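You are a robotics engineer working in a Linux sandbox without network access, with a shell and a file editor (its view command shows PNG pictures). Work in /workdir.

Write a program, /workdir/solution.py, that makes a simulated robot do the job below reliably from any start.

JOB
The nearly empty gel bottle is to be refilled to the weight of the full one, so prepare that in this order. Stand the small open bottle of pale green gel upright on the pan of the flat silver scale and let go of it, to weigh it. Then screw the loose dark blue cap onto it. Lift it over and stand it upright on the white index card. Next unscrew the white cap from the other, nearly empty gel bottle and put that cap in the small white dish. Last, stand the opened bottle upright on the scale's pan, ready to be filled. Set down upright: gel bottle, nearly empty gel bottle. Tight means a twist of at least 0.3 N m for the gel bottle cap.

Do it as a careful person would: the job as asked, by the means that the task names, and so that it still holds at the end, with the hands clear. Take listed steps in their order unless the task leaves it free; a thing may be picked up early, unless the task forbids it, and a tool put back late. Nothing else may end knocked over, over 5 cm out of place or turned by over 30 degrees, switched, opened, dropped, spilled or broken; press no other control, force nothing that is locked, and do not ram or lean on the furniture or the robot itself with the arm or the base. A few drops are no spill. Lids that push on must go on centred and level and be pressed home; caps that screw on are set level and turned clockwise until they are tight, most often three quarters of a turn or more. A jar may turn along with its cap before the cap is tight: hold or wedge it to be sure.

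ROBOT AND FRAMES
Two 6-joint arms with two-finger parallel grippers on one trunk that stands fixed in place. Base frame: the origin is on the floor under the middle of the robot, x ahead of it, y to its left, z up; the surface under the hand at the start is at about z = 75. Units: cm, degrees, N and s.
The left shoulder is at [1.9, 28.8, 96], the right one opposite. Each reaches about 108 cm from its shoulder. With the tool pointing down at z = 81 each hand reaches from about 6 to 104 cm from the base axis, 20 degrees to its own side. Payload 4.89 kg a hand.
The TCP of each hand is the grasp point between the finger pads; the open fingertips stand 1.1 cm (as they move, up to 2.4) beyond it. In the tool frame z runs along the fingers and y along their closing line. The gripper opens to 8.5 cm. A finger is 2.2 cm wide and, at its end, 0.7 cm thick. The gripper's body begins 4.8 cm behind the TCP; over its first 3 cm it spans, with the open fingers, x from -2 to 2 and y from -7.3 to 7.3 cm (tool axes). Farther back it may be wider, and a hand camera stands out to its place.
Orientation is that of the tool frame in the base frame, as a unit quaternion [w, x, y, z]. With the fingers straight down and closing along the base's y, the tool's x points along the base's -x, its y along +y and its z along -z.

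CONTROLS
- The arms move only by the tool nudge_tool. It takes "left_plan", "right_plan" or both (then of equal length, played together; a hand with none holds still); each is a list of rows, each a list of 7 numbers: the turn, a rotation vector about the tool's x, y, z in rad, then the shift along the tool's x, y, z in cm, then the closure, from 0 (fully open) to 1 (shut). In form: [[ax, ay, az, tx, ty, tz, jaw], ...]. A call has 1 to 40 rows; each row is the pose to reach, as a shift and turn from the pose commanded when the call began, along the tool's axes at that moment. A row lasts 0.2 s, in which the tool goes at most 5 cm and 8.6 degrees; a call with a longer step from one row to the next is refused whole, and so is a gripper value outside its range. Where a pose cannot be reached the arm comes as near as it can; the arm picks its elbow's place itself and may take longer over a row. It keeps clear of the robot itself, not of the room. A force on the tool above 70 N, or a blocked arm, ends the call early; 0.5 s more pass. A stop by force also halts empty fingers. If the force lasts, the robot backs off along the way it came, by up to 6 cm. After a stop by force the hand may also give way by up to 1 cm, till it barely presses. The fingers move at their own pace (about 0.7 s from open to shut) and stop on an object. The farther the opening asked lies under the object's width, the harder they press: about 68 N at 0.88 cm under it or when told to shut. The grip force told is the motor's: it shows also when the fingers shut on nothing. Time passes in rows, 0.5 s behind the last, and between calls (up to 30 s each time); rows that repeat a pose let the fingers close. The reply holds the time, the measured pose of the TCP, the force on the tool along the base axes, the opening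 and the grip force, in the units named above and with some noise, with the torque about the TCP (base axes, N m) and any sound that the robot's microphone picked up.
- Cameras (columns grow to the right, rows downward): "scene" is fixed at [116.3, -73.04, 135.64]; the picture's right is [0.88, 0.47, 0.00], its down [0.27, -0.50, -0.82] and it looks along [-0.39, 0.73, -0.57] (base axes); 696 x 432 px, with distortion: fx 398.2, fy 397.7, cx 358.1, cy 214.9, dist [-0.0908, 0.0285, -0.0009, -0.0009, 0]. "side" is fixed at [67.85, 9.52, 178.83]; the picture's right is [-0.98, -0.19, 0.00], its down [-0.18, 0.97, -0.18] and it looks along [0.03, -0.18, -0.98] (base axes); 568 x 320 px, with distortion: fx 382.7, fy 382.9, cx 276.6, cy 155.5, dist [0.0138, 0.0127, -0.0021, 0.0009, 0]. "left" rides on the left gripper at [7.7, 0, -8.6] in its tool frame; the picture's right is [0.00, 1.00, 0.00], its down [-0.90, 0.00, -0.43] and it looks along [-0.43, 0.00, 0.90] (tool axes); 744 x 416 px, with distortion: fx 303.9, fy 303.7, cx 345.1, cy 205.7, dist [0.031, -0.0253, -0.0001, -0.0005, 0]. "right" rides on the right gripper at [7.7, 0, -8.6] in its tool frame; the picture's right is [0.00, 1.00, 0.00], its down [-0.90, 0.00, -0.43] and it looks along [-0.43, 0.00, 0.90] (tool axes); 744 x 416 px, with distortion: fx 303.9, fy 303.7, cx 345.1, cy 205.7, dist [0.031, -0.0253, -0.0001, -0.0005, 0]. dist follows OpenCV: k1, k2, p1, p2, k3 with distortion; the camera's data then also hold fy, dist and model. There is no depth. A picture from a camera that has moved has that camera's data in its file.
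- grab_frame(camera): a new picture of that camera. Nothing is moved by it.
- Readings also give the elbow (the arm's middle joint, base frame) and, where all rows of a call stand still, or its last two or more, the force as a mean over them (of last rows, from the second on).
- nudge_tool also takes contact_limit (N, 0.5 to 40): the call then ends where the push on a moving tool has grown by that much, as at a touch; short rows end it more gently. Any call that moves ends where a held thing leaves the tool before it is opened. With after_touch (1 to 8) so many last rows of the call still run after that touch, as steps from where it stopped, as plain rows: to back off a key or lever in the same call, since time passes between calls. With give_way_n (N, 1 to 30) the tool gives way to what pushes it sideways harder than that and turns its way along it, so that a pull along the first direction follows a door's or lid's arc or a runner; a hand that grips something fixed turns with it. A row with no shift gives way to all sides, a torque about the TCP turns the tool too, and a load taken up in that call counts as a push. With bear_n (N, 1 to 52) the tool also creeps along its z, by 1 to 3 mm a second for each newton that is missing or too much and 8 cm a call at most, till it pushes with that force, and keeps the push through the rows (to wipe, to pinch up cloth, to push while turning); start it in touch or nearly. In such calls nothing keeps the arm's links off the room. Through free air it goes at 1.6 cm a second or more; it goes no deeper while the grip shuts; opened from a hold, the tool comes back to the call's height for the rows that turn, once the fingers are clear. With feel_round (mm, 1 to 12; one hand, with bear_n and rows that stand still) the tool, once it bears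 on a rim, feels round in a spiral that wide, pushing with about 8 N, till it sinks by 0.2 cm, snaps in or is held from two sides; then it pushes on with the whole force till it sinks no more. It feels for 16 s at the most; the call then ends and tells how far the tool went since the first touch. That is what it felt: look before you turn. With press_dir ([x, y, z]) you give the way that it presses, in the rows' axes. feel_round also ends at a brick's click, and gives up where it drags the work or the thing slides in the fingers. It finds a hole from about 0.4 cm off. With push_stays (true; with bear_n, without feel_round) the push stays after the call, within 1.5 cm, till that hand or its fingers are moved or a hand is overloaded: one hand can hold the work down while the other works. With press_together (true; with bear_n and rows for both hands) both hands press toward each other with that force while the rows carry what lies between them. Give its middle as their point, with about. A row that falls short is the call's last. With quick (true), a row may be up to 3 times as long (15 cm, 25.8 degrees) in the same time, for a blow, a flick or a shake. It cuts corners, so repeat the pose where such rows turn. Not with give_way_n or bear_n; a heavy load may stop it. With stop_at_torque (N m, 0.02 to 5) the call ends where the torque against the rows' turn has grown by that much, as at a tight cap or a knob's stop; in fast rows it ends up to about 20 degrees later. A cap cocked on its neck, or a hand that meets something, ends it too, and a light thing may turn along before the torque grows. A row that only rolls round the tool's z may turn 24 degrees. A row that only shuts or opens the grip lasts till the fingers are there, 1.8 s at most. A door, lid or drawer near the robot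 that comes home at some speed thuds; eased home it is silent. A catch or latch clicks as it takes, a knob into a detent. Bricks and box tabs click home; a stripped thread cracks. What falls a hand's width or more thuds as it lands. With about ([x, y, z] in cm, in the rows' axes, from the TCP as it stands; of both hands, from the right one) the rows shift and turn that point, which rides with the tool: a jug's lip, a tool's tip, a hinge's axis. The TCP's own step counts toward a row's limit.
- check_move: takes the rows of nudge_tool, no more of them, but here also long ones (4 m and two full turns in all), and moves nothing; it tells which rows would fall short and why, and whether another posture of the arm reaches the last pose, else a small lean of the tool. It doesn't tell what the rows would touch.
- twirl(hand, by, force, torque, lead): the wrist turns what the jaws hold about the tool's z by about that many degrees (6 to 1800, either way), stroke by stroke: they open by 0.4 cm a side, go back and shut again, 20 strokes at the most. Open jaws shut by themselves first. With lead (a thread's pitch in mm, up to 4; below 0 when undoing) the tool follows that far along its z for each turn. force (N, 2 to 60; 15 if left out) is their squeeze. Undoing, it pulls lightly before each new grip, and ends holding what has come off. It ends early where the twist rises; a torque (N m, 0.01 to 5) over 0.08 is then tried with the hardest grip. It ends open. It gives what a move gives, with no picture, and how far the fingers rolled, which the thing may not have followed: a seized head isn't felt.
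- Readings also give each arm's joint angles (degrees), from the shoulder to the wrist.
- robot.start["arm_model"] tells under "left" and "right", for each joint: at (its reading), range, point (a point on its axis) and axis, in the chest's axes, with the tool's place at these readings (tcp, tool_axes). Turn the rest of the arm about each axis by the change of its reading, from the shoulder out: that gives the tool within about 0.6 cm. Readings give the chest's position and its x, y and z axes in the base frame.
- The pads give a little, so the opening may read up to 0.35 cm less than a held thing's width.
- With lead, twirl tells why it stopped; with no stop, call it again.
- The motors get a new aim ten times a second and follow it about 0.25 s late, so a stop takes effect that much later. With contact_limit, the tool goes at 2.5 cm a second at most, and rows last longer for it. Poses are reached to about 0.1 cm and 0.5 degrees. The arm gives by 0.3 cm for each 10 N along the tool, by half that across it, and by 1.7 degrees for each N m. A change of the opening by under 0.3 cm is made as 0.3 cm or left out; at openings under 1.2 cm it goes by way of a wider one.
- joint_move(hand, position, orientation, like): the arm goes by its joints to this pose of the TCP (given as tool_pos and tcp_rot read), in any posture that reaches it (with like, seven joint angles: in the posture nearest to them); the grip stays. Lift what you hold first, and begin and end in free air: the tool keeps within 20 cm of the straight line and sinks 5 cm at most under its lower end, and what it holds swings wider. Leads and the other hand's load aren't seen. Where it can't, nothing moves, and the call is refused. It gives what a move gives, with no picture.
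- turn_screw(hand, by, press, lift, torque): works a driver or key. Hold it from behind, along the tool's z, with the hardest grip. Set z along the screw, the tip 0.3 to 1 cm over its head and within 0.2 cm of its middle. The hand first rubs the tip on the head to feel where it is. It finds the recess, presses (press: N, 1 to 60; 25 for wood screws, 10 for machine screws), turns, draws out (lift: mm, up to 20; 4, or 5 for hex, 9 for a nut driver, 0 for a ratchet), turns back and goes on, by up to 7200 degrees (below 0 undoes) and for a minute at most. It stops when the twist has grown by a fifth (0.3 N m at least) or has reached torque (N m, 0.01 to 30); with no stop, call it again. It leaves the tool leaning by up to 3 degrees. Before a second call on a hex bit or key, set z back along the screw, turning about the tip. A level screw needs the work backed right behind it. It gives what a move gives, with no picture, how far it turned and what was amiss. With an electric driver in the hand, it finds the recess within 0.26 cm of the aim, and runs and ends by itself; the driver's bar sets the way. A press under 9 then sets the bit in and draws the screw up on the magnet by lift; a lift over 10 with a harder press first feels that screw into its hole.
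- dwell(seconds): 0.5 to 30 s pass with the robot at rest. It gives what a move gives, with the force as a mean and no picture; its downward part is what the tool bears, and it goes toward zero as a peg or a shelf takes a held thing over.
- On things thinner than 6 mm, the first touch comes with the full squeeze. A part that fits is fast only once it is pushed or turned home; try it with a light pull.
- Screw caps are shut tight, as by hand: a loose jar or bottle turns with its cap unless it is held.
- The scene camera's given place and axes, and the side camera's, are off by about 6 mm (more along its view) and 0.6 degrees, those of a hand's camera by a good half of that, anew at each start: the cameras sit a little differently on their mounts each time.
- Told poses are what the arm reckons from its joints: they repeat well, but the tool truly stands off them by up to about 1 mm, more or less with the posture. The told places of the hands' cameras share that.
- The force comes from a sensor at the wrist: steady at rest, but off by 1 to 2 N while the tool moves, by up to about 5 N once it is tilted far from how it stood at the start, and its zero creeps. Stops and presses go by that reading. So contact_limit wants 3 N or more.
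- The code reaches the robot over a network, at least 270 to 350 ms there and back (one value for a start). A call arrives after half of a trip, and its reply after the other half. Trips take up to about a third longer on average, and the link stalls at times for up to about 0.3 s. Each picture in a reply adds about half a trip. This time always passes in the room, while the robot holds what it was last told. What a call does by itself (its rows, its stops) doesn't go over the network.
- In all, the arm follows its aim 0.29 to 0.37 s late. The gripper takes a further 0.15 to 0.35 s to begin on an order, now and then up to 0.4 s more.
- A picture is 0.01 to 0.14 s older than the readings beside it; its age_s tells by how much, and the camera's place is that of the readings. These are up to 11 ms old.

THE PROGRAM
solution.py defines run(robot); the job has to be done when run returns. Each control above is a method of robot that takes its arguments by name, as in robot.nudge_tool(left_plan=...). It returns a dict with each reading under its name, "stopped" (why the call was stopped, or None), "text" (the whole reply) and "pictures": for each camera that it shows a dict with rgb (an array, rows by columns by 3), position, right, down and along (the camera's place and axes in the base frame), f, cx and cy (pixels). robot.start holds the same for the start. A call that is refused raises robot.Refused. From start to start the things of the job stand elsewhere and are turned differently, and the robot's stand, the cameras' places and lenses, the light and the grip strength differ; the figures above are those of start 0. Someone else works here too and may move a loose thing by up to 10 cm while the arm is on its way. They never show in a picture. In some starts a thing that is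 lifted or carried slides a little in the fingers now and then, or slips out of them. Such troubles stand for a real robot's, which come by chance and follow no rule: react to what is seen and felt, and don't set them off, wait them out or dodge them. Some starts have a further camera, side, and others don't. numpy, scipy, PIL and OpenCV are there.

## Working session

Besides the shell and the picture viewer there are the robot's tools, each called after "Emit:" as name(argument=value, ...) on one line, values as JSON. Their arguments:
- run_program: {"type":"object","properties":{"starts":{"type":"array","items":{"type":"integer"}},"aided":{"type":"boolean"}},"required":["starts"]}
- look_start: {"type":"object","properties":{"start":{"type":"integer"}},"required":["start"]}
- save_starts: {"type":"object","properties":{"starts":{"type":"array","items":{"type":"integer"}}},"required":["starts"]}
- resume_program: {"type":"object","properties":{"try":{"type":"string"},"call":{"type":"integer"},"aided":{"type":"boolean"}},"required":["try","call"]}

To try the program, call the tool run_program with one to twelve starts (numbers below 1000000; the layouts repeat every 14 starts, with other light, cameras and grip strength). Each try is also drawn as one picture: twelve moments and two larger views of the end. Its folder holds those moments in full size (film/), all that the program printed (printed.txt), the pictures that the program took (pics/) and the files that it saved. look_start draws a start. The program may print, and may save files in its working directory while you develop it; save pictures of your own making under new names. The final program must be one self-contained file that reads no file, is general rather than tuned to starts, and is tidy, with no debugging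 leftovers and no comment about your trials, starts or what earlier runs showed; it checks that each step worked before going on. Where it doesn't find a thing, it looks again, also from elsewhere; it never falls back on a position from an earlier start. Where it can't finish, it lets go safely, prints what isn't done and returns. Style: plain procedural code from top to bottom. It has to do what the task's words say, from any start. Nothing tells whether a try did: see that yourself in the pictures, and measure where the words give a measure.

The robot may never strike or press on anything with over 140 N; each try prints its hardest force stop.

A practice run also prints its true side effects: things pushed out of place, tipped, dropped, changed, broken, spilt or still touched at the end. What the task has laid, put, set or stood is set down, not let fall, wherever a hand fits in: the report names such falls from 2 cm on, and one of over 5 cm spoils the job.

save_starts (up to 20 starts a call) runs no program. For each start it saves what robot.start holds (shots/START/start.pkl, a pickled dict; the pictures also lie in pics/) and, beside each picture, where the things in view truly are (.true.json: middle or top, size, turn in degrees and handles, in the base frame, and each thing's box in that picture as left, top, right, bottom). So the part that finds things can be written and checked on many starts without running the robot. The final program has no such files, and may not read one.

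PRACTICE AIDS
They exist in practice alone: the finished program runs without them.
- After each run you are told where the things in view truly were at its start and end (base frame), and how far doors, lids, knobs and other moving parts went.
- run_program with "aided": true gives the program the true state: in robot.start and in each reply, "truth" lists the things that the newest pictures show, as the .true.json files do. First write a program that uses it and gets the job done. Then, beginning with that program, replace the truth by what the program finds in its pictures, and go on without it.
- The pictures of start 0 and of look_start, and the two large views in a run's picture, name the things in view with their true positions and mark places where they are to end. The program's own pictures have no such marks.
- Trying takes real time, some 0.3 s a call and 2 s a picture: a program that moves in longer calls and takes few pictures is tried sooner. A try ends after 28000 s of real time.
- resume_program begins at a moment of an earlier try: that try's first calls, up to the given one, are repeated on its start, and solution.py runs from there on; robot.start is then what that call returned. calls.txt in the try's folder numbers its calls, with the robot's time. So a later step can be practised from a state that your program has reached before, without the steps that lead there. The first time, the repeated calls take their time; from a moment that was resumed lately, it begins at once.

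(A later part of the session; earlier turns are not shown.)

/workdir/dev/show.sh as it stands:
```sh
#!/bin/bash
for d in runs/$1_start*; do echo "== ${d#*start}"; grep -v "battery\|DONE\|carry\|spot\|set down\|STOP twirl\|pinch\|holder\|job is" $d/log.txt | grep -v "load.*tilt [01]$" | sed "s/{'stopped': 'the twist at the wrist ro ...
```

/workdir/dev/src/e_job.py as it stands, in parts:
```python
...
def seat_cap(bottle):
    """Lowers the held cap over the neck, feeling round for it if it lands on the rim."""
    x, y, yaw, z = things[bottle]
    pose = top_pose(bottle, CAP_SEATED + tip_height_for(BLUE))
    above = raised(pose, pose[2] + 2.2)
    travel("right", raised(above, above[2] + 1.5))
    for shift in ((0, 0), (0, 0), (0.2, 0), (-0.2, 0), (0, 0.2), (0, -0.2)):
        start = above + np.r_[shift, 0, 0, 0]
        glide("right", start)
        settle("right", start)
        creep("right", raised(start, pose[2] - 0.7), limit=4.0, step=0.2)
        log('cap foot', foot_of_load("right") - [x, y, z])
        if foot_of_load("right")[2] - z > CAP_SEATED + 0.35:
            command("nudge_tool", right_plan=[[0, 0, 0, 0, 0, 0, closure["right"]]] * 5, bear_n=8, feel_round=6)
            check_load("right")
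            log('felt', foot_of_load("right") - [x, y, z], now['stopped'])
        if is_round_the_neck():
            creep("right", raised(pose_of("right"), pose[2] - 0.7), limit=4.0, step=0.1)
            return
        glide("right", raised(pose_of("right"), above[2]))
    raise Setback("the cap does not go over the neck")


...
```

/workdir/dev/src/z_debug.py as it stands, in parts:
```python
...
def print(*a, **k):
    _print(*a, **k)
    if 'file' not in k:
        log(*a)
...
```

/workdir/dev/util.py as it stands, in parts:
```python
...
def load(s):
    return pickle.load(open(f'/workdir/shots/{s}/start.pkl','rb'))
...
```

Emit:
run_program(starts=[27,28,29,30,31,32,33,34,35,36,37,38], aided=true)

```text
start 27: the program ran to its end; ended at 628 s after 201 calls; force stops 0; side effects: none; picture: runs/012_start27/film.png
truly, at the start (base frame, cm): hand gel bottle middle [71.0, -7.0, 79.4], turned 19.0 degrees; parts scale pan top [74.8, 20.0, 76.8], turned -90.0 degrees; index card middle [65.9, -47.6, 75.1], turned 48.0 degrees; nearly empty gel bottle middle [54.4, 11.1, 79.4], turned 136.0 degrees; white gel bottle cap middle [54.4, 11.1, 83.6], turned 136.0 degrees; small dish middle [95.7, -7.9, 76.3], turned 118.0 degrees; white press top middle [54.4, 11.1, 85.0], turned to 0.0 degrees (shut 0.0, open 20.0); parts scale tare button middle [64.4, 14.5, 76.9], slid to -0.0 (shut 0.0, open 0.2); parts scale middle [73.0, 20.0, 75.9], turned -90.0 degrees; blue press top middle [77.0, -16.0, 77.4], turned to 0.0 degrees (shut 0.0, open 20.0); gel bottle cap middle [77.0, -16.0, 76.0], turned -90.0 degrees; rechargeable battery middle [78.7, 42.9, 77.8], turned 95.0 degrees; rechargeable battery middle [82.3, 42.9, 77.8], turned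 -16.0 degrees; rechargeable battery middle [78.7, 46.5, 77.8], turned 58.0 degrees; rechargeable battery middle [82.3, 46.5, 77.8], turned -53.0 degrees; battery rack middle [80.5, 46.5, 76.1], turned -90.0 degrees
truly, at the end (base frame, cm): hand gel bottle middle [65.8, -47.9, 79.7], turned -17.0 degrees; parts scale pan top [74.8, 20.0, 76.8], turned -90.0 degrees; index card middle [65.9, -47.6, 75.1], turned 48.0 degrees; nearly empty gel bottle middle [74.5, 19.8, 81.2], turned 171.0 degrees; white gel bottle cap middle [95.7, -8.2, 76.4], turned -165.0 degrees; small dish middle [95.7, -7.9, 76.3], turned 118.0 degrees; blue press top middle [65.8, -47.9, 85.2], turned to 0.0 degrees (shut 0.0, open 20.0); gel bottle cap middle [65.8, -47.9, 83.8], turned 136.0 degrees; rechargeable battery middle [78.7, 42.9, 77.8], turned 95.0 degrees; rechargeable battery middle [78.7, 46.5, 77.8], turned 58.0 degrees; rechargeable battery middle [78.7, 50.1, 77.8], turned 21.0 degrees; parts scale tare button middle [64.4, 14.5, 76.9], slid to -0.0 (shut 0.0, open 0.2); rechargeable battery middle [82.3, 42.9, 77.8], turned -16.0 degrees; battery rack middle [80.5, 46.5, 76.1], turned -90.0 degrees; rechargeable battery middle [82.3, 46.5, 77.8], turned -53.0 degrees
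truly, parts that move: white press top turns from 0 (shut) to 20 (open) degrees: 0 at the start, 0 to 0 on the way, 0 at the end; parts scale tare button slides from 0 (shut) to 2 (open) mm: -0 at the start, -0 to -0 on the way, -0 at the end; blue press top turns from 0 (shut) to 20 (open) degrees: 0 at the start, 0 to 0 on the way, 0 at the end; test button slides from 0 (shut) to 2 (open) mm: -0 at the start, -0 to -0 on the way, -0 at the end; front thumb screw turns from 0 (shut) to 720 (open) degrees: 0 at the start, 0 to 0 on the way, 0 at the end; back thumb screw turns from 0 (shut) to 720 (open) degrees: 0 at the start, 0 to 0 on the way, 0 at the end; motor test rig lid turns from 0 (shut) to 125 (open) degrees: -0 at the start, -0 to -0 on the way, -0 at the end; motor switch slides from 0 (shut) to 12 (open) mm: 0 at the start, 0 to 0 on the way, 0 at the end
Setback: the blue cap slipped out of the fingers.
The job is done.

start 28: the program ran to its end; ended at 578 s after 185 calls; force stops 0; side effects: none; picture: runs/012_start28/film.png
truly, at the start (base frame, cm): hand gel bottle middle [66.6, -20.3, 79.4], turned 8.0 degrees; parts scale pan top [71.8, 16.4, 76.8], turned -90.0 degrees; index card middle [76.1, -39.5, 75.1], turned -148.0 degrees; nearly empty gel bottle middle [56.2, 1.4, 79.4], turned 70.0 degrees; white gel bottle cap middle [56.2, 1.4, 83.6], turned 70.0 degrees; small dish middle [104.4, 3.9, 76.3], turned 71.0 degrees; white press top middle [56.2, 1.4, 85.0], turned to 0.0 degrees (shut 0.0, open 20.0); parts scale tare button middle [61.4, 10.9, 76.9], slid to -0.0 (shut 0.0, open 0.2); parts scale middle [70.0, 16.4, 75.9], turned -90.0 degrees
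truly, at the end (base frame, cm): hand gel bottle middle [76.2, -39.6, 79.7], turned -4.0 degrees; parts scale pan top [71.8, 16.4, 76.8], turned -90.0 degrees; index card middle [76.1, -39.5, 75.1], turned -148.0 degrees; nearly empty gel bottle middle [72.1, 16.1, 81.2], turned -15.0 degrees; white gel bottle cap middle [103.6, 2.8, 76.4], turned -55.0 degrees; small dish middle [104.2, 3.4, 76.3], turned 72.0 degrees; blue press top middle [76.2, -39.6, 85.2], turned to 0.0 degrees (shut 0.0, open 20.0); gel bottle cap middle [76.2, -39.6, 83.8], turned 31.0 degrees
truly, parts that move: white press top turns from 0 (shut) to 20 (open) degrees: 0 at the start, 0 to 0 on the way, 0 at the end; parts scale tare button slides from 0 (shut) to 2 (open) mm: -0 at the start, -0 to -0 on the way, -0 at the end; blue press top turns from 0 (shut) to 20 (open) degrees: 0 at the start, 0 to 0 on the way, 0 at the end; front thumb screw turns from 0 (shut) to 720 (open) degrees: 0 at the start, 0 to 0 on the way, 0 at the end; back thumb screw turns from 0 (shut) to 720 (open) degrees: 0 at the start, 0 to 0 on the way, 0 at the end; motor switch slides from 0 (shut) to 12 (open) mm: 0 at the start, 0 to 0 on the way, 0 at the end; motor test rig lid turns from 0 (shut) to 125 (open) degrees: -0 at the start, -0 to -0 on the way, -0 at the end
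The job is done.

start 29: the program ran to its end; ended at 594 s after 184 calls; force stops 0; side effects: none; picture: runs/012_start29/film.png
truly, at the start (base frame, cm): hand gel bottle middle [74.4, 7.1, 79.4], turned -138.0 degrees; parts scale pan top [71.8, 24.0, 76.8], turned -90.0 degrees; index card middle [76.1, -5.0, 75.1], turned -31.0 degrees; nearly empty gel bottle middle [57.9, -1.7, 79.4], turned 108.0 degrees; white gel bottle cap middle [57.9, -1.7, 83.6], turned 108.0 degrees; small dish middle [94.2, -4.4, 76.3], turned 144.0 degrees; white press top middle [57.9, -1.7, 85.0], turned to 0.0 degrees (shut 0.0, open 20.0); blue press top middle [82.0, -16.0, 77.4], turned to 0.0 degrees (shut 0.0, open 20.0); gel bottle cap middle [82.0, -16.0, 76.0], turned -90.0 degrees; parts scale tare button middle [61.4, 18.5, 76.9], slid to -0.0 (shut 0.0, open 0.2); parts scale middle [70.0, 24.0, 75.9], turned -90.0 degrees; rechargeable battery middle [83.7, 42.9, 77.8], turned 95.0 degrees
truly, at the end (base frame, cm): hand gel bottle middle [75.8, -5.4, 79.7], turned -167.0 degrees; parts scale pan top [71.8, 24.0, 76.8], turned -90.0 degrees; index card middle [76.1, -5.0, 75.1], turned -31.0 degrees; nearly empty gel bottle middle [71.3, 23.7, 81.2], turned -7.0 degrees; white gel bottle cap middle [94.0, -4.8, 76.4], turned 15.0 degrees; small dish middle [94.2, -4.5, 76.3], turned 145.0 degrees; parts scale tare button middle [61.4, 18.5, 76.9], slid to -0.0 (shut 0.0, open 0.2); parts scale middle [70.0, 24.0, 75.9], turned -90.0 degrees
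truly, parts that move: white press top turns from 0 (shut) to 20 (open) degrees: 0 at the start, 0 to 0 on the way, 0 at the end; blue press top turns from 0 (shut) to 20 (open) degrees: 0 at the start, 0 to 0 on the way, 0 at the end; parts scale tare button slides from 0 (shut) to 2 (open) mm: -0 at the start, -0 to -0 on the way, -0 at the end
The job is done.

start 30: the program ran to its end; ended at 572 s after 176 calls; force stops 0; side effects: none; picture: runs/012_start30/film.png
truly, at the start (base frame, cm): hand gel bottle middle [58.0, -1.9, 79.4], turned 124.0 degrees; parts scale pan top [59.6, 25.0, 76.8], turned -90.0 degrees; index card middle [62.4, -44.1, 75.1], turned -154.0 degrees; nearly empty gel bottle middle [66.1, -17.0, 79.4], turned 100.0 degrees; white gel bottle cap middle [66.1, -17.0, 83.6], turned 100.0 degrees; small dish middle [90.2, 5.7, 76.3], turned 69.0 degrees; white press top middle [66.1, -17.0, 85.0], turned to 0.0 degrees (shut 0.0, open 20.0); parts scale middle [57.8, 25.0, 75.9], turned -90.0 degrees; parts scale tare button middle [49.2, 19.5, 76.9], slid to -0.0 (shut 0.0, open 0.2); large steel washer middle [80.7, 19.9, 75.2], turned -90.0 degrees; blue press top middle [77.0, -11.0, 77.4], turned to 0.0 degrees (shut 0.0, open 20.0); gel bottle cap middle [77.0, -11.0, 76.0], turned -90.0 degrees; video adapter middle [90.2, -38.6, 75.9], turned 0.0 degrees; rechargeable battery middle [78.7, 47.9, 77.8], turned 95.0 degrees; front thumb screw middle [88.9, -46.0, 75.8], turned to 0.0 degrees (shut 0.0, open 720.0); monitor lead plug middle [90.2, -44.1, 75.8], turned 0.0 degrees
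truly, at the end (base frame, cm): hand gel bottle middle [62.8, -43.9, 79.7], turned 162.0 degrees; parts scale pan top [59.6, 25.0, 76.8], turned -90.0 degrees; index card middle [62.4, -44.1, 75.1], turned -154.0 degrees; nearly empty gel bottle middle [59.6, 24.9, 81.2], turned -142.0 degrees; white gel bottle cap middle [90.1, 5.5, 76.4], turned -146.0 degrees; small dish middle [90.2, 5.7, 76.3], turned 69.0 degrees; blue press top middle [62.8, -43.9, 85.2], turned to 0.0 degrees (shut 0.0, open 20.0); gel bottle cap middle [62.8, -43.9, 83.8], turned 9.0 degrees; parts scale middle [57.8, 25.0, 75.9], turned -90.0 degrees; parts scale tare button middle [49.2, 19.5, 76.9], slid to -0.0 (shut 0.0, open 0.2); rechargeable battery middle [78.7, 47.9, 77.8], turned 95.0 degrees; rechargeable battery middle [78.7, 51.5, 77.8], turned 58.0 degrees; rechargeable battery middle [78.7, 55.1, 77.8], turned 21.0 degrees; rechargeable battery middle [82.3, 47.9, 77.8], turned -16.0 degrees
truly, parts that move: white press top turns from 0 (shut) to 20 (open) degrees: 0 at the start, 0 to 0.2 on the way, 0 at the end; parts scale tare button slides from 0 (shut) to 2 (open) mm: -0 at the start, -0 to -0 on the way, -0 at the end; blue press top turns from 0 (shut) to 20 (open) degrees: 0 at the start, 0 to 0 on the way, 0 at the end; front thumb screw turns from 0 (shut) to 720 (open) degrees: 0 at the start, 0 to 0 on the way, 0 at the end; back thumb screw turns from 0 (shut) to 720 (open) degrees: 0 at the start, 0 to 0 on the way, 0 at the end; motor test rig lid turns from 0 (shut) to 125 (open) degrees: -0 at the start, -0 to -0 on the way, -0 at the end; motor switch slides from 0 (shut) to 12 (open) mm: 0 at the start, 0 to 0 on the way, 0 at the end
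The job is done.

start 31: the program ran to its end; ended at 547 s after 174 calls; force stops 0; side effects: none; picture: runs/012_start31/film.png
truly, at the start (base frame, cm): hand gel bottle middle [70.7, 7.0, 79.4], turned -97.0 degrees; parts scale pan top [71.8, 31.3, 76.8], turned -90.0 degrees; index card middle [66.3, -16.1, 75.1], turned -138.0 degrees; nearly empty gel bottle middle [56.9, 13.4, 79.4], turned 6.0 degrees; white gel bottle cap middle [56.9, 13.4, 83.6], turned 6.0 degrees; small dish middle [81.6, 3.3, 76.3], turned -101.0 degrees; white press top middle [56.9, 13.4, 85.0], turned to 0.0 degrees (shut 0.0, open 20.0); parts scale tare button middle [61.4, 25.8, 76.9], slid to -0.0 (shut 0.0, open 0.2); parts scale middle [70.0, 31.3, 75.9], turned -90.0 degrees; blue press top middle [82.0, -11.0, 77.4], turned to 0.0 degrees (shut 0.0, open 20.0)
truly, at the end (base frame, cm): hand gel bottle middle [66.1, -15.7, 79.7], turned 7.0 degrees; parts scale pan top [71.8, 31.3, 76.8], turned -90.0 degrees; index card middle [66.3, -16.1, 75.1], turned -138.0 degrees; nearly empty gel bottle middle [70.9, 30.9, 81.2], turned 0.0 degrees; white gel bottle cap middle [81.3, 3.5, 76.4], turned 28.0 degrees; small dish middle [81.6, 3.3, 76.3], turned -101.0 degrees; parts scale tare button middle [61.4, 25.8, 76.9], slid to -0.0 (shut 0.0, open 0.2); parts scale middle [70.0, 31.3, 75.9], turned -90.0 degrees; blue press top middle [66.1, -15.7, 85.2], turned to 0.0 degrees (shut 0.0, open 20.0); gel bottle cap middle [66.1, -15.7, 83.8], turned 65.0 degrees
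truly, parts that move: white press top turns from 0 (shut) to 20 (open) degrees: 0 at the start, 0 to 0 on the way, 0 at the end; parts scale tare button slides from 0 (shut) to 2 (open) mm: -0 at the start, -0 to -0 on the way, -0 at the end; blue press top turns from 0 (shut) to 20 (open) degrees: 0 at the start, 0 to 0 on the way, 0 at the end; front thumb screw turns from 0 (shut) to 720 (open) degrees: 0 at the start, 0 to 0 on the way, 0 at the end; test button slides from 0 (shut) to 2 (open) mm: -0 at the start, -0 to -0 on the way, -0 at the end
The job is done.

start 32: the program ran to its end; ended at 597 s after 119 calls; force stops 0; side effects: gel bottle/cap tipped; picture: runs/012_start32/film.png
truly, at the start (base frame, cm): hand gel bottle middle [77.1, -38.7, 79.4], turned 175.0 degrees; parts scale pan top [71.8, 10.1, 76.8], turned -90.0 degrees; index card middle [64.0, -47.5, 75.1], turned 36.0 degrees; nearly empty gel bottle middle [73.5, -26.1, 79.4], turned -157.0 degrees; white gel bottle cap middle [73.5, -26.1, 83.6], turned -157.0 degrees; small dish middle [101.1, -0.8, 76.3], turned 73.0 degrees; parts scale tare button middle [61.4, 4.6, 76.9], slid to -0.0 (shut 0.0, open 0.2); parts scale middle [70.0, 10.1, 75.9], turned -90.0 degrees; white press top middle [73.5, -26.1, 85.0], turned to 0.0 degrees (shut 0.0, open 20.0); blue press top middle [82.0, -16.0, 77.4], turned to 0.0 degrees (shut 0.0, open 20.0)
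truly, at the end (base frame, cm): hand gel bottle middle [70.0, -8.8, 79.4], turned 152.0 degrees; parts scale pan top [71.8, 10.1, 76.8], turned -90.0 degrees; index card middle [64.0, -47.5, 75.1], turned 36.0 degrees; nearly empty gel bottle middle [73.5, -26.1, 79.4], turned -157.0 degrees; white gel bottle cap middle [73.5, -26.1, 83.6], turned -157.0 degrees; small dish middle [101.1, -0.8, 76.3], turned 73.0 degrees; white press top middle [73.5, -26.1, 85.0], turned to 0.0 degrees (shut 0.0, open 20.0)
truly, parts that move: parts scale tare button slides from 0 (shut) to 2 (open) mm: -0 at the start, -0 to -0 on the way, -0 at the end; white press top turns from 0 (shut) to 20 (open) degrees: 0 at the start, 0 to 0 on the way, 0 at the end; blue press top turns from 0 (shut) to 20 (open) degrees: 0 at the start, 0 to 0 on the way, -0 at the end; front thumb screw turns from 0 (shut) to 720 (open) degrees: 0 at the start, 0 to 0 on the way, 0 at the end; back thumb screw turns from 0 (shut) to 720 (open) degrees: 0 at the start, 0 to 0 on the way, 0 at the end
Setback: the cap did not screw down.
Setback: the cap did not come off the full bottle.
Setback: the cap did not come off the full bottle.
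Setback: the cap did not come off the full bottle.
Setback: the cap did not come off the full bottle.
Setback: the cap did not come off the full bottle.
Not done: screw the blue cap onto it; stand it on the card; unscrew the white cap; put the white cap in the dish; stand the opened bottle on the scale.

start 33: the program ran to its end; ended at 563 s after 182 calls; force stops 0; side effects: none; picture: runs/012_start33/film.png
truly, at the start (base frame, cm): hand gel bottle middle [64.2, 14.1, 79.4], turned -44.0 degrees; parts scale pan top [66.8, 32.1, 76.8], turned -90.0 degrees; index card middle [69.0, -4.2, 75.1], turned 101.0 degrees; nearly empty gel bottle middle [50.7, -3.2, 79.4], turned -165.0 degrees; white gel bottle cap middle [50.7, -3.2, 83.6], turned -165.0 degrees; small dish middle [93.0, 3.4, 76.3], turned 98.0 degrees; blue press top middle [77.0, -11.0, 77.4], turned to 0.0 degrees (shut 0.0, open 20.0); parts scale tare button middle [56.4, 26.6, 76.9], slid to -0.0 (shut 0.0, open 0.2); gel bottle cap middle [77.0, -11.0, 76.0], turned -90.0 degrees; white press top middle [50.7, -3.2, 85.0], turned to 0.0 degrees (shut 0.0, open 20.0); parts scale middle [65.0, 32.1, 75.9], turned -90.0 degrees; video adapter middle [90.2, -38.6, 75.9], turned 0.0 degrees; monitor lead plug middle [90.2, -44.1, 75.8], turned 0.0 degrees; front thumb screw middle [88.9, -46.0, 75.8], turned to 0.0 degrees (shut 0.0, open 720.0); back thumb screw middle [91.4, -46.0, 75.8], turned to 0.0 degrees (shut 0.0, open 720.0); audio lead middle [99.6, -25.3, 75.9]
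truly, at the end (base frame, cm): hand gel bottle middle [68.8, -4.3, 79.7], turned 12.0 degrees; parts scale pan top [66.8, 32.1, 76.8], turned -90.0 degrees; index card middle [69.0, -4.2, 75.1], turned 101.0 degrees; nearly empty gel bottle middle [66.8, 31.9, 81.2], turned -170.0 degrees; white gel bottle cap middle [92.8, 3.2, 76.4], turned -143.0 degrees; small dish middle [93.0, 3.4, 76.3], turned 98.0 degrees; parts scale tare button middle [56.4, 26.6, 76.9], slid to -0.0 (shut 0.0, open 0.2); parts scale middle [65.0, 32.1, 75.9], turned -90.0 degrees; rechargeable battery middle [78.7, 47.9, 77.8], turned 95.0 degrees; rechargeable battery middle [78.7, 51.5, 77.8], turned 58.0 degrees; rechargeable battery middle [78.7, 55.1, 77.8], turned 21.0 degrees; rechargeable battery middle [82.3, 47.9, 77.8], turned -16.0 degrees
truly, parts that move: blue press top turns from 0 (shut) to 20 (open) degrees: 0 at the start, 0 to 0 on the way, 0 at the end; parts scale tare button slides from 0 (shut) to 2 (open) mm: -0 at the start, -0 to -0 on the way, -0 at the end; white press top turns from 0 (shut) to 20 (open) degrees: 0 at the start, 0 to 0 on the way, 0 at the end; front thumb screw turns from 0 (shut) to 720 (open) degrees: 0 at the start, 0 to 0 on the way, 0 at the end; back thumb screw turns from 0 (shut) to 720 (open) degrees: 0 at the start, 0 to 0 on the way, 0 at the end; test button slides from 0 (shut) to 2 (open) mm: -0 at the start, -0 to -0 on the way, -0 at the end
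The job is done.

start 34: the program ran to its end; ended at 545 s after 168 calls; force stops 0; side effects: none; picture: runs/012_start34/film.png
truly, at the start (base frame, cm): hand gel bottle middle [62.5, -13.8, 79.4], turned -177.0 degrees; parts scale pan top [76.6, 20.0, 76.8], turned -90.0 degrees; index card middle [74.3, -30.1, 75.1], turned 158.0 degrees; nearly empty gel bottle middle [57.6, -6.7, 79.4], turned -80.0 degrees; white gel bottle cap middle [57.6, -6.7, 83.6], turned -80.0 degrees; small dish middle [87.6, -3.8, 76.3], turned -142.0 degrees; white press top middle [57.6, -6.7, 85.0], turned to 0.0 degrees (shut 0.0, open 20.0); parts scale tare button middle [66.2, 14.5, 76.9], slid to -0.0 (shut 0.0, open 0.2); blue press top middle [82.0, -16.0, 77.4], turned to 0.0 degrees (shut 0.0, open 20.0); parts scale middle [74.8, 20.0, 75.9], turned -90.0 degrees; gel bottle cap middle [82.0, -16.0, 76.0], turned -90.0 degrees
truly, at the end (base frame, cm): hand gel bottle middle [73.9, -30.2, 79.7], turned 180.0 degrees; parts scale pan top [76.6, 20.0, 76.8], turned -90.0 degrees; index card middle [74.3, -30.1, 75.1], turned 158.0 degrees; nearly empty gel bottle middle [76.8, 20.2, 81.2], turned 173.0 degrees; white gel bottle cap middle [87.1, -4.0, 76.4], turned -160.0 degrees; small dish middle [87.6, -3.8, 76.3], turned -142.0 degrees; blue press top middle [73.9, -30.2, 85.2], turned to 0.0 degrees (shut 0.0, open 20.0); gel bottle cap middle [73.9, -30.2, 83.8], turned 55.0 degrees; parts scale tare button middle [66.2, 14.5, 76.9], slid to -0.0 (shut 0.0, open 0.2)
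truly, parts that move: white press top turns from 0 (shut) to 20 (open) degrees: 0 at the start, 0 to 0 on the way, 0 at the end; parts scale tare button slides from 0 (shut) to 2 (open) mm: -0 at the start, -0 to -0 on the way, -0 at the end; blue press top turns from 0 (shut) to 20 (open) degrees: 0 at the start, 0 to 0 on the way, 0 at the end; test button slides from 0 (shut) to 2 (open) mm: -0 at the start, -0 to -0 on the way, -0 at the end; battery tester lid turns from 0 (shut) to 125 (open) degrees: -0 at the start, -0 to -0 on the way, -0 at the end; front thumb screw turns from 0 (shut) to 720 (open) degrees: 0 at the start, 0 to 0 on the way, 0 at the end; back thumb screw turns from 0 (shut) to 720 (open) degrees: 0 at the start, 0 to 0 on the way, 0 at the end
The job is done.

start 35: the program ran to its end; ended at 621 s after 197 calls; force stops 0; side effects: none; picture: runs/012_start35/film.png
truly, at the start (base frame, cm): hand gel bottle middle [74.9, -18.0, 79.4], turned -9.0 degrees; parts scale pan top [71.6, 25.0, 76.8], turned -90.0 degrees; index card middle [65.3, -6.1, 75.1], turned -30.0 degrees; nearly empty gel bottle middle [82.1, -10.9, 79.4], turned 92.0 degrees; white gel bottle cap middle [82.1, -10.9, 83.6], turned 92.0 degrees; small dish middle [102.0, 5.0, 76.3], turned 161.0 degrees; parts scale tare button middle [61.2, 19.5, 76.9], slid to -0.0 (shut 0.0, open 0.2); parts scale middle [69.8, 25.0, 75.9], turned -90.0 degrees; white press top middle [82.1, -10.9, 85.0], turned to 0.0 degrees (shut 0.0, open 20.0); large steel washer middle [92.6, 19.9, 75.2], turned -90.0 degrees; blue press top middle [87.0, -11.0, 77.4], turned to 0.0 degrees (shut 0.0, open 20.0); gel bottle cap middle [87.0, -11.0, 76.0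], turned -90.0 degrees
truly, at the end (base frame, cm): hand gel bottle middle [65.3, -5.7, 79.7], turned 13.0 degrees; parts scale pan top [71.6, 25.0, 76.8], turned -90.0 degrees; index card middle [65.3, -6.1, 75.1], turned -30.0 degrees; nearly empty gel bottle middle [72.0, 25.7, 81.2], turned -7.0 degrees; white gel bottle cap middle [102.7, 6.3, 76.4], turned -21.0 degrees; small dish middle [102.1, 5.6, 76.3], turned 160.0 degrees; parts scale tare button middle [61.2, 19.5, 76.9], slid to -0.0 (shut 0.0, open 0.2); parts scale middle [69.8, 25.0, 75.9], turned -90.0 degrees
truly, parts that move: parts scale tare button slides from 0 (shut) to 2 (open) mm: -0 at the start, -0 to -0 on the way, -0 at the end; white press top turns from 0 (shut) to 20 (open) degrees: 0 at the start, 0 to 0 on the way, 0 at the end; blue press top turns from 0 (shut) to 20 (open) degrees: 0 at the start, 0 to 0 on the way, 0 at the end; front thumb screw turns from 0 (shut) to 720 (open) degrees: 0 at the start, 0 to 0 on the way, 0 at the end; test button slides from 0 (shut) to 2 (open) mm: -0 at the start, -0 to -0 on the way, -0 at the end; battery tester lid turns from 0 (shut) to 125 (open) degrees: -0 at the start, -0 to -0 on the way, -0 at the end
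The job is done.

start 36: the program ran to its end; ended at 573 s after 185 calls; force stops 0; side effects: none; picture: runs/012_start36/film.png
truly, at the start (base frame, cm): hand gel bottle middle [62.6, -12.0, 79.4], turned -41.0 degrees; parts scale pan top [84.0, 25.0, 76.8], turned -90.0 degrees; index card middle [79.8, -32.3, 75.1], turned -169.0 degrees; nearly empty gel bottle middle [73.2, -6.1, 79.4], turned 26.0 degrees; white gel bottle cap middle [73.2, -6.1, 83.6], turned 26.0 degrees; small dish middle [95.8, 7.0, 76.3], turned -131.0 degrees; parts scale tare button middle [73.6, 19.5, 76.9], slid to -0.0 (shut 0.0, open 0.2); white press top middle [73.2, -6.1, 85.0], turned to 0.0 degrees (shut 0.0, open 20.0); parts scale middle [82.2, 25.0, 75.9], turned -90.0 degrees
truly, at the end (base frame, cm): hand gel bottle middle [79.4, -32.6, 79.7], turned -10.0 degrees; parts scale pan top [84.0, 25.0, 76.8], turned -90.0 degrees; index card middle [79.8, -32.3, 75.1], turned -169.0 degrees; nearly empty gel bottle middle [83.9, 24.8, 81.2], turned -4.0 degrees; white gel bottle cap middle [95.5, 6.5, 76.4], turned 45.0 degrees; small dish middle [95.8, 6.9, 76.3], turned -131.0 degrees; blue press top middle [79.4, -32.6, 85.2], turned to 0.0 degrees (shut 0.0, open 20.0); gel bottle cap middle [79.4, -32.6, 83.8], turned 21.0 degrees
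truly, parts that move: parts scale tare button slides from 0 (shut) to 2 (open) mm: -0 at the start, -0 to -0 on the way, -0 at the end; white press top turns from 0 (shut) to 20 (open) degrees: 0 at the start, 0 to 0 on the way, 0 at the end; blue press top turns from 0 (shut) to 20 (open) degrees: 0 at the start, 0 to 0 on the way, 0 at the end; test button slides from 0 (shut) to 2 (open) mm: -0 at the start, -0 to -0 on the way, -0 at the end; battery tester lid turns from 0 (shut) to 125 (open) degrees: -0 at the start, -0 to -0 on the way, -0 at the end; front thumb screw turns from 0 (shut) to 720 (open) degrees: 0 at the start, 0 to 0 on the way, 0 at the end; back thumb screw turns from 0 (shut) to 720 (open) degrees: 0 at the start, 0 to 0 on the way, 0 at the end
The job is done.

start 37: the program ran to its end; ended at 547 s after 179 calls; force stops 0; side effects: none; picture: runs/012_start37/film.png
truly, at the start (base frame, cm): hand gel bottle middle [71.5, -18.0, 79.4], turned -84.0 degrees; parts scale pan top [66.8, 20.4, 76.8], turned -90.0 degrees; index card middle [74.0, -27.3, 75.1], turned -44.0 degrees; nearly empty gel bottle middle [62.7, 3.3, 79.4], turned 154.0 degrees; white gel bottle cap middle [62.7, 3.3, 83.6], turned 154.0 degrees; small dish middle [100.1, 13.4, 76.3], turned -28.0 degrees; parts scale middle [65.0, 20.4, 75.9], turned -90.0 degrees; white press top middle [62.7, 3.3, 85.0], turned to 0.0 degrees (shut 0.0, open 20.0); parts scale tare button middle [56.4, 14.9, 76.9], slid to -0.0 (shut 0.0, open 0.2); large steel washer middle [87.8, 15.2, 75.2], turned -90.0 degrees; rechargeable battery middle [78.7, 47.9, 77.8], turned 95.0 degrees; rechargeable battery middle [82.3, 47.9, 77.8], turned -16.0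 degrees; rechargeable battery middle [78.7, 51.5, 77.8], turned 58.0 degrees; rechargeable battery middle [82.3, 51.5, 77.8], turned -53.0 degrees; battery rack middle [80.5, 51.5, 76.1], turned -90.0 degrees; rechargeable battery middle [78.7, 55.1, 77.8], turned 21.0 degrees
truly, at the end (base frame, cm): hand gel bottle middle [73.8, -27.3, 79.7], turned -180.0 degrees; parts scale pan top [66.8, 20.4, 76.8], turned -90.0 degrees; index card middle [74.0, -27.3, 75.1], turned -44.0 degrees; nearly empty gel bottle middle [66.8, 20.5, 81.2], turned 173.0 degrees; white gel bottle cap middle [100.3, 13.3, 76.4], turned -128.0 degrees; small dish middle [100.1, 13.4, 76.3], turned -28.0 degrees; blue press top middle [73.8, -27.3, 85.2], turned to 0.0 degrees (shut 0.0, open 20.0); gel bottle cap middle [73.8, -27.3, 83.8], turned 53.0 degrees; parts scale middle [65.0, 20.4, 75.9], turned -90.0 degrees; parts scale tare button middle [56.4, 14.9, 76.9], slid to -0.0 (shut 0.0, open 0.2); rechargeable battery middle [78.7, 47.9, 77.8], turned 95.0 degrees; rechargeable battery middle [78.7, 51.5, 77.8], turned 58.0 degrees; rechargeable battery middle [78.7, 55.1, 77.8], turned 21.0 degrees; rechargeable battery middle [82.3, 47.9, 77.8], turned -16.0 degrees
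truly, parts that move: white press top turns from 0 (shut) to 20 (open) degrees: 0 at the start, 0 to 0 on the way, 0 at the end; parts scale tare button slides from 0 (shut) to 2 (open) mm: -0 at the start, -0 to -0 on the way, -0 at the end; blue press top turns from 0 (shut) to 20 (open) degrees: 0 at the start, 0 to 0 on the way, 0 at the end; front thumb screw turns from 0 (shut) to 720 (open) degrees: 0 at the start, 0 to 0 on the way, 0 at the end; back thumb screw turns from 0 (shut) to 720 (open) degrees: 0 at the start, 0 to 0 on the way, 0 at the end; battery tester lid turns from 0 (shut) to 125 (open) degrees: -0 at the start, -0 to -0 on the way, -0 at the end; test button slides from 0 (shut) to 2 (open) mm: -0 at the start, -0 to -0 on the way, -0 at the end
The job is done.

start 38: the program ran to its end; ended at 581 s after 186 calls; force stops 0; side effects: none; picture: runs/012_start38/film.png
truly, at the start (base frame, cm): hand gel bottle middle [63.5, 0.3, 79.4], turned 19.0 degrees; parts scale pan top [76.8, 25.9, 76.8], turned -90.0 degrees; index card middle [74.2, -27.9, 75.1], turned -156.0 degrees; nearly empty gel bottle middle [70.2, 1.5, 79.4], turned 32.0 degrees; white gel bottle cap middle [70.2, 1.5, 83.6], turned 32.0 degrees; small dish middle [91.1, -7.4, 76.3], turned -74.0 degrees; white press top middle [70.2, 1.5, 85.0], turned to 0.0 degrees (shut 0.0, open 20.0); parts scale tare button middle [66.4, 20.4, 76.9], slid to -0.0 (shut 0.0, open 0.2); blue press top middle [87.0, -16.0, 77.4], turned to 0.0 degrees (shut 0.0, open 20.0); parts scale middle [75.0, 25.9, 75.9], turned -90.0 degrees; gel bottle cap middle [87.0, -16.0, 76.0], turned -90.0 degrees
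truly, at the end (base frame, cm): hand gel bottle middle [74.4, -28.0, 79.7], turned -3.0 degrees; parts scale pan top [76.8, 25.9, 76.8], turned -90.0 degrees; index card middle [74.2, -27.9, 75.1], turned -156.0 degrees; nearly empty gel bottle middle [76.6, 25.5, 81.2], turned -8.0 degrees; white gel bottle cap middle [99.2, -9.7, 76.4], turned 15.0 degrees; small dish middle [99.0, -9.6, 76.3], turned -83.0 degrees; blue press top middle [74.4, -28.0, 85.2], turned to 0.0 degrees (shut 0.0, open 20.0); gel bottle cap middle [74.4, -28.0, 83.8], turned 55.0 degrees; parts scale tare button middle [66.4, 20.4, 76.9], slid to -0.0 (shut 0.0, open 0.2); parts scale middle [75.0, 25.9, 75.9], turned -90.0 degrees
truly, parts that move: white press top turns from 0 (shut) to 20 (open) degrees: 0 at the start, 0 to 0 on the way, 0 at the end; parts scale tare button slides from 0 (shut) to 2 (open) mm: -0 at the start, -0 to -0 on the way, -0 at the end; blue press top turns from 0 (shut) to 20 (open) degrees: 0 at the start, 0 to 0 on the way, 0 at the end; front thumb screw turns from 0 (shut) to 720 (open) degrees: 0 at the start, 0 to 0 on the way, 0 at the end; test button slides from 0 (shut) to 2 (open) mm: -0 at the start, -0 to -0 on the way, -0 at the end
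The job is done.
```

```bash
cd /workdir; dev/show.sh 012 1100 | sed 's/cap foot/cf/g; s/twirl //g'
```

```text
== 27
[ 69 193] STOP nudge_tool stopped in row 12 (right hand): the held thing left the tool; the commanded pose is now the measured one|[ 69 193] Setback: the blue cap slipped out of the fingers.|[ 90 244] cf [0.03 0.01 8. ]|[ 93 249] wiggle [-2.4 2.4 1. ]|[ 96 292] 1000 [73.0, 2.0, 85.5] 3.43 TW: 433.0|[149 494] -1100 [55.99, 3.88, 86.58] 2.26 OFF: -570.0|

== 28
[ 20 56] VISERR scale pic 6 [1.1 0.2] [0.56, 0.45, 0.38, 0.41, 0.56]|[ 77 214] cf [ 0.02 -0.01 8.89]|[ 78 218] STOP nudge_tool stopped in row 5 (right hand): it sank and bears again, or is held from two sides; the commanded pose is now the measured one|[ 78 218] felt [-0.09 0.06 7.99] stopped in row 5 (right hand): it sank and bears again, or is held from two sides; the commanded pose is now the measured one|[ 81 223] wiggle [-3.3 1.8 0.5]|[ 84 264] 1000 [74.87, -0.71, 85.56] 3.48 TW: 462.0|[139 462] -1100 [59.1, -2.11, 86.5] 2.28 OFF: -570.0|[154 501] VISERR dish pic 23 [-0.7 -0.8] [0.88, 0.75, 0.36, 0.56, 0.88]|[163 526] load white cap off [-0.05 0.01 -0.04] tilt 3|[170 540] VISERR dish pic 27 [-0.9 -0.6] [0.87, 0.72, 0.56, 0.36, 0.87]|[177 560] VISERR scale pic 29 [ 0.5 -0.9] [0.51, 0.45, 0.47, 0.49, 0.52]|

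== 29
[ 74 203] cf [-0.01 0.01 8.8 ]|[ 75 222] felt [0.03 0.03 7.94] None|[ 78 226] wiggle [-5. 1.6 1. ]|[ 81 270] 1000 [67.06, 6.09, 85.51] 3.47 TW: 451.0|[137 469] -1100 [59.11, 0.03, 86.6] 2.28 OFF: -570.0|

== 30
[ 74 211] cf [ 0.05 -0.02 7.74]|[ 77 216] wiggle [-3.6 3.1 2.4]|[ 80 259] 1000 [58.88, 6.03, 85.39] 3.48 TW: 451.0|[101 318] VISERR full bottle pic 17 [ 1.28 -0.16] [0.64, 0.5, 0.64, 0.42, 0.64]|[130 442] -1100 [66.14, -13.0, 86.51] 2.24 OFF: -560.0|[158 525] VISERR white cap pic 26 [0.95 0.44] [0.99, 0.28, 0.34, 0.34, 0.99]|

== 31
[ 76 213] cf [0.01 0.03 7.98]|[ 79 218] wiggle [-2.5 2.8 2.2]|[ 82 260] 1000 [71.02, 13.98, 85.53] 3.48 TW: 451.0|[141 465] -1100 [57.09, 12.94, 86.67] 2.28 OFF: -580.0|

== 32
[ 75 203] cf [0.04 0.01 8.9 ]|[ 76 221] felt [-0.05 -0.58 8.86] None|[ 79 225] wiggle [-2.5 1.1 -0.9]|[ 82 252] SOUND heard: thud|[ 82 252] 1000 [69.85, -8.74, 87.14] 0.0 {'stopped': 'the grip shut on nothing': 280.0|[ 82 252] Setback: the cap did not screw down.|[ 87 314] -1100 [70.06, -8.87, 85.96] 2.72 {'stopped': 'it turns too hard, or the strokes slip, at about 0.74 N m': -208.0|[ 87 314] Setback: the cap did not come off the full bottle.|[ 92 378] -1100 [70.06, -8.82, 85.89] 2.72 {'stopped': 'it turns too hard, or the strokes slip, at about 0.72 N m': -207.0|[ 92 378] Setback: the cap did not come off the full bottle.|[ 99 443] -1100 [69.96, -8.85, 85.89] 2.64 {'stopped': 'it turns too hard, or the strokes slip, at about 0.67 N m': -208.0|[ 99 443] Setback: the cap did not come off the full bottle.|[104 506] -1100 [69.97, -8.88, 85.88] 2.64 {'stopped': 'it turns too hard, or the strokes slip, at about 0.77 N m': -207.0|[104 506] Setback: the cap did not come off the full bottle.|[111 573] -1100 [70.03, -8.86, 85.89] 2.64 {'stopped': 'it

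== 33
[ 19 55] VISERR scale pic 6 [1.2 0.1] [0.52, 0.55, 0.51, 0.41, 0.52]|[ 75 202] cf [0.03 0.07 7.99]|[ 78 206] wiggle [-3.3 2.8 0.9]|[ 81 249] 1000 [60.78, 14.18, 85.69] 3.44 TW: 451.0|[139 452] -1100 [57.99, 13.94, 86.57] 2.33 OFF: -580.0|

== 34
[ 73 208] cf [-0.01 0.05 7.99]|[ 76 213] wiggle [-4. 2. -0.]|[ 79 256] 1000 [71.95, 2.1, 85.63] 3.44 TW: 465.0|[134 459] -1100 [58.1, -5.86, 86.54] 2.28 OFF: -560.0|

== 35
[ 7 13] NOTFOUND blue cap pic 2 [0.17, 0.16, 0.16, 0.11] [87.0, -11.0, 76.0]|[ 94 271] cf [-0.01 -0.01 8. ]|[ 97 275] wiggle [-3.2 2.3 1.5]|[100 317] 1000 [68.92, 7.09, 85.55] 3.45 TW: 451.0|[154 510] -1100 [77.13, 3.94, 86.61] 2.27 OFF: -570.0|[168 550] VISERR dish pic 26 [0.6 0.9] [0.72, 0.62, 0.73, 0.73, 0.72]|

== 36
[ 73 207] cf [ 0. -0.02 7.81]|[ 76 212] wiggle [-3.8 2.1 -0.1]|[ 79 254] 1000 [78.01, 7.01, 85.31] 3.46 TW: 483.0|[139 457] -1100 [76.17, 4.97, 86.55] 2.3 OFF: -570.0|

== 37
[ 74 201] cf [-0.02 -0.05 8.88]|[ 75 205] STOP nudge_tool stopped in row 5 (right hand): it sank and bears again, or is held from two sides; the commanded pose is now the measured one|[ 75 205] felt [-0.03 -0.07 8. ] stopped in row 5 (right hand): it sank and bears again, or is held from two sides; the commanded pose is now the measured one|[ 78 210] wiggle [-3. 2.7 2.5]|[ 81 244] 1000 [79.86, 2.02, 85.48] 3.5 TW: 404.0|[132 430] -1100 [64.22, 2.02, 86.42] 2.28 OFF: -570.0|

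== 38
[ 19 57] VISERR scale pic 6 [ 0.9 -0.7] [0.45, 0.42, 0.41, 0.42, 0.42]|[ 71 201] cf [0.07 0. 8.01]|[ 74 206] wiggle [-3.3 3. 2.6]|[ 77 249] 1000 [69.15, 11.01, 85.54] 3.48 TW: 451.0|[101 311] VISERR full bottle pic 17 [ 0.94 -0.38] [0.58, 0.57, 0.41, 0.31, 0.58]|[138 456] -1100 [71.15, 6.96, 86.55] 2.29 OFF: -570.0|[153 498] MOVED dish [90.8 -7.3 0. 75. ] [99. -9.8 0. 75. ]|[178 563] VISERR scale pic 30 [ 1.2 -0.4] [0.49, 0.47, 0.46, 0.42, 0.47]|
```

```bash
cd /workdir && sed -n '40,83p' runs/012_start32/replies.txt | sed 's/  */ /g; s/nudge_tool //; s/ T \[.*\] / /' | cut -c1-170; python3 - <<'EOF'
import json
M=json.load(open('/workdir/runs/012_start32/meta.json'))
for k,m in enumerate(M[8:],8):
    print(k,m['camera'],m['stack'][-5:-3],[(n[-12:],m['truth'][n]['centre'],m['truth'][n]['yaw'],m['truth'][n].get('tilt')) for n in ('hand gel bottle','gel bottle cap') if n in m['fresh']], [a[3] and [round(x,1) for x in a[3]] for a in m.get('asked',[])])
EOF
grep -n "spot\|pinch\|holder" runs/012_start32/log.txt
```

```text
40 103.8 rise>glide>follow>play right [ 69.99 -8.97 89.51 -30.27 -0.36] w 4.64 g 0.1 F [-0.4, 1.0, -0.1] 
41 108.8 lower_onto>travel>follow>play right [70.1 -8.95 89.47 60. 0.04] w 8.52 g 0.1 F [-0.2, 1.2, -0.5] 
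42 grab_frame 108.8 lower_onto>is_still_there>glance>take_view right [70.1 -8.95 89.47 60. 0.04] w 8.52 g 0.1 F [-0.2, 1.2, -0.5] 
43 114.7 clamp>lower_onto>creep>play right [70.14 -8.93 81.66 60. -0.11] w 6.44 g 0.1 F [0.1, 0.7, -0.1] 
44 116.0 clamp>lower_onto>settle>play right [70.14 -8.92 81.56 60. -0.11] w 6.44 g 0.1 F [-0.1, 0.6, -0.1] 
45 117.3 clamp>lower_onto>settle>play right [70. -8.87 81.55 60. 0.31] w 6.44 g 0.1 F [-0.7, 1.6, 0.0] 
46 119.9 attempt>screw_on_blue_cap>clamp>set_jaws right [70. -8.87 81.57 60. 0.27] w 3.44 g 34.2 F [0.0, 1.1, -0.1] 
47 121.8 attempt>screw_on_blue_cap>clamp>set_jaws right [70. -8.87 81.57 60. 0.27] w 6.4 g 0.1 F [-0.6, 1.1, 0.1] 
48 123.7 rise>glide>follow>play right [70.02 -8.84 89.47 60. 0.27] w 6.4 g 0.1 F [-0.4, 0.8, -0.5] 
49 128.3 park>travel>follow>play right [ 50.12 -45.04 108.22 0.23 0.23] w 8.52 g 0.1 F [-0.4, 0.7, -0.5] 
50 130.8 flip_left_wrist>travel>follow>play left [ 54.98 28.04 102. -0. 0. ] w 8.52 g 0.0 F [-0.8, -0.3, 0.1] 
51 joint_move 134.4 attempt>screw_on_blue_cap>clamp>flip_left_wrist left [ 54.99 28.02 102. 150.18 -78.34] w 8.52 g 0.0 F [1.9, 1.8, 0.9] 
52 138.8 lower_onto>travel>follow>play left [ 69.25 -8.56 89.23 149.58 -77.66] w 8.52 g 0.1 F [1.6, 2.0, 1.5] 
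53 grab_frame 138.8 lower_onto>is_still_there>glance>take_view left [ 69.25 -8.56 89.23 149.58 -77.66] w 8.52 g 0.1 F [1.6, 2.0, 1.5] 
54 145.6 clamp>lower_onto>creep>play left [ 69.42 -8.49 79.79 149.91 -77.93] w 6.04 g 0.0 F [2.1, 0.9, 2.2] 
55 147.5 attempt>screw_on_blue_cap>clamp>set_jaws left [ 69.44 -8.47 79.78 150.31 -77.94] w 2.44 g 70.1 F [2.0, 2.1, 2.3] 
56 152.2 inspect>travel>follow>play right [ 85.58 -16.25 91.11 0.23 0.11] w 8.52 g 0.1 F [-0.1, 0.9, 0.0] 
57 grab_frame 152.2 fetch_blue_cap>inspect>glance>take_view right [ 85.58 -16.25 91.11 0.23 0.11] w 8.52 g 0.1 F [-0.1, 0.9, 0.0] 
58 154.9 lower_onto>travel>follow>play right [ 81.87 -16.17 89.59 15.06 0.11] w 8.52 g 0.0 F [0.0, 0.0, -0.8] 
59 grab_frame 154.9 lower_onto>is_still_there>glance>take_view right [ 81.87 -16.17 89.59 15.06 0.11] w 8.52 g 0.0 F [0.0, 0.0, -0.8] 
60 161.9 fetch_blue_cap>lower_onto>creep>play right [ 81.88 -16.15 77.78 15.06 0. ] w 4.6 g 0.0 F [-0.3, 0.7, 0.6] 
61 163.2 fetch_blue_cap>lower_onto>settle>play right [ 81.91 -16.25 77.91 15.06 0. ] w 4.6 g 0.1 F [-0.8, 0.8, 0.2] 
62 164.6 fetch_blue_cap>lower_onto>settle>play right [ 81.89 -16.15 77.91 15.06 0. ] w 4.6 g 0.0 F [-0.9, 0.7, -0.2] 
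63 167.2 attempt>screw_on_blue_cap>fetch_blue_cap>set_jaws right [ 81.9 -16.15 77.91 14.59 -0.47] w 2.28 g 20.6 F [-0.8, 1.1, -0.2] 
64 169.1 attempt>screw_on_blue_cap>fetch_blue_cap>set_jaws right [ 81.9 -16.15 77.91 14.59 -0.47] w 4.6 g 0.1 F [-1.1, 1.0, -0.2] 
65 170.9 fetch_blue_cap>travel>follow>play right [ 81.88 -16.23 81.47 15.06 0.06] w 4.6 g 0.1 F [-0.2, 0.8, -0.8] 
66 175.6 fetch_blue_cap>travel>follow>play right [ 81.88 -16.2 81.38 -74.72 0.41] w 4.6 g 0.1 F [-0.1, 0.9, -0.3] 
67 178.3 screw_on_blue_cap>fetch_blue_cap>creep>play right [ 81.9 -16.19 77.93 -75.21 -0.07] w 4.6 g 0.1 F [-0.5, 0.6, 0.1] 
68 181.0 screw_on_blue_cap>fetch_blue_cap>take_hold>set_jaws right [ 81.9 -16.2 77.84 -75.21 -0.07] w 2.32 g 69.9 F [-0.6, 0.9, 0.0] 
69 182.6 fetch_blue_cap>glide>follow>play right [ 81.92 -16.18 79.41 -75.21 -0.07] w 2.32 g 69.7 F [-0.3, 1.2, -1.1] 
70 188.8 seat_cap>travel>follow>play right [ 77.65 -13.61 89.63 5.96 -0.22] w 2.32 g 70.4 F [-0.8, 0.9, -0.6] 
71 196.2 seat_cap>travel>follow>play right [ 70.18 -8.94 89.57 149.73 -0.16] w 2.32 g 69.6 F [-0.1, 0.6, 0.0] 
72 197.7 seat_cap>glide>follow>play right [ 70.06 -8.9 88.1 150.34 -0.06] w 2.32 g 69.8 F [0.3, 0.8, -0.2] 
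73 199.1 screw_on_blue_cap>seat_cap>settle>play right [ 70.05 -8.91 88.11 149.87 0.28] w 2.32 g 70.2 F [-0.3, 0.8, -0.1] 
74 200.5 screw_on_blue_cap>seat_cap>settle>play right [ 70.15 -8.91 88.06 149.73 -0.09] w 2.32 g 70.3 F [-0.4, 0.7, 0.2] 
75 203.2 screw_on_blue_cap>seat_cap>creep>play right [ 70.12 -8.91 86.74 150.34 -0.44] w 2.32 g 69.9 F [-0.6, 0.8, 0.4] stopped in row 9 (right hand): the force on the to
76 220.8 run>attempt>screw_on_blue_cap>seat_cap right [ 70.02 -9.52 86.7 150.21 -0.33] w 2.32 g 70.3 F [2.5, -0.2, 6.7] 
77 222.3 screw_on_blue_cap>seat_cap>is_round_the_neck>play right [ 69.77 -9.7 86.73 150.2 -0.44] w 2.32 g 70.0 F [1.2, 2.2, 5.2] 
78 223.8 screw_on_blue_cap>seat_cap>is_round_the_neck>play right [ 70.08 -9.32 86.73 150.34 0.05] w 2.32 g 69.6 F [-1.1, -0.6, 2.7] 
79 225.4 screw_on_blue_cap>seat_cap>is_round_the_neck>play right [ 70.01 -9.54 86.81 150.2 0.05] w 2.32 g 70.4 F [-0.2, 1.1, -0.6] 
80 226.9 screw_on_blue_cap>seat_cap>creep>play right [ 70.01 -9.55 86.74 150.2 -0.44] w 2.32 g 70.2 F [-0.4, 0.4, 0.1] stopped in row 4 (right hand): the force on the too
81 228.7 run>attempt>screw_on_blue_cap>set_jaws right [ 70.01 -9.54 86.74 150.34 -0.44] w 3.28 g 0.1 F [-0.2, 0.7, -0.4] 
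82 twirl 252.5 run>attempt>screw_on_blue_cap>twirl right [69.85 -8.74 87.14 50.05 -0.15] w 0.0 g 57.6 F [0.2, 0.9, 0.2] the grip shut on nothing
83 254.6 attempt>attempt>back_off>set_jaws right [69.84 -8.74 87.15 50.05 -0.15] w 5.2 g 0.0 F [-0.1, 0.9, 0.0] 
8 right ['put_onto', 'inspect'] [('d gel bottle', [71.9, 9.9, 81.2], -161.0, 0), ('l bottle cap', [82.0, -16.0, 76.0], -90.0, 0)] [[69.8, 9.7, 0.0, 75.0]]
9 right ['lower_onto', 'is_still_there'] [('d gel bottle', [71.9, 9.9, 81.2], -161.0, 0), ('l bottle cap', [82.0, -16.0, 76.0], -90.0, 0)] [[71.7, 9.7, 24.0, 76.8]]
10 right ['lower_onto', 'is_still_there'] [('d gel bottle', [70.4, -9.0, 79.4], 150.0, 0), ('l bottle cap', [82.0, -16.0, 76.0], -90.0, 0)] [[70.4, -9.5, -29.0, 75.0]]
11 left ['lower_onto', 'is_still_there'] [('d gel bottle', [70.0, -8.8, 79.4], 150.0, 0), ('l bottle cap', [82.0, -16.0, 76.0], -90.0, 0)] [[69.8, -8.9, -25.5, 75.0]]
12 right ['fetch_blue_cap', 'inspect'] [('d gel bottle', [70.0, -8.8, 79.5], 150.0, 0), ('l bottle cap', [82.0, -16.0, 76.0], -90.0, 0)] [[81.9, -16.2, 0.0, 75.0]]
13 right ['lower_onto', 'is_still_there'] [('d gel bottle', [70.0, -8.8, 79.5], 150.0, 0), ('l bottle cap', [82.0, -16.0, 76.0], -90.0, 0)] [[81.8, -16.3, 0.0, 75.0]]
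6:[ 29   78] spot [70. -9. 75.] 150
9:[ 46  120] pinch 3.44
10:[ 55  148] holder 2.44 70.1 [2.0, 2.1, 2.3]
```

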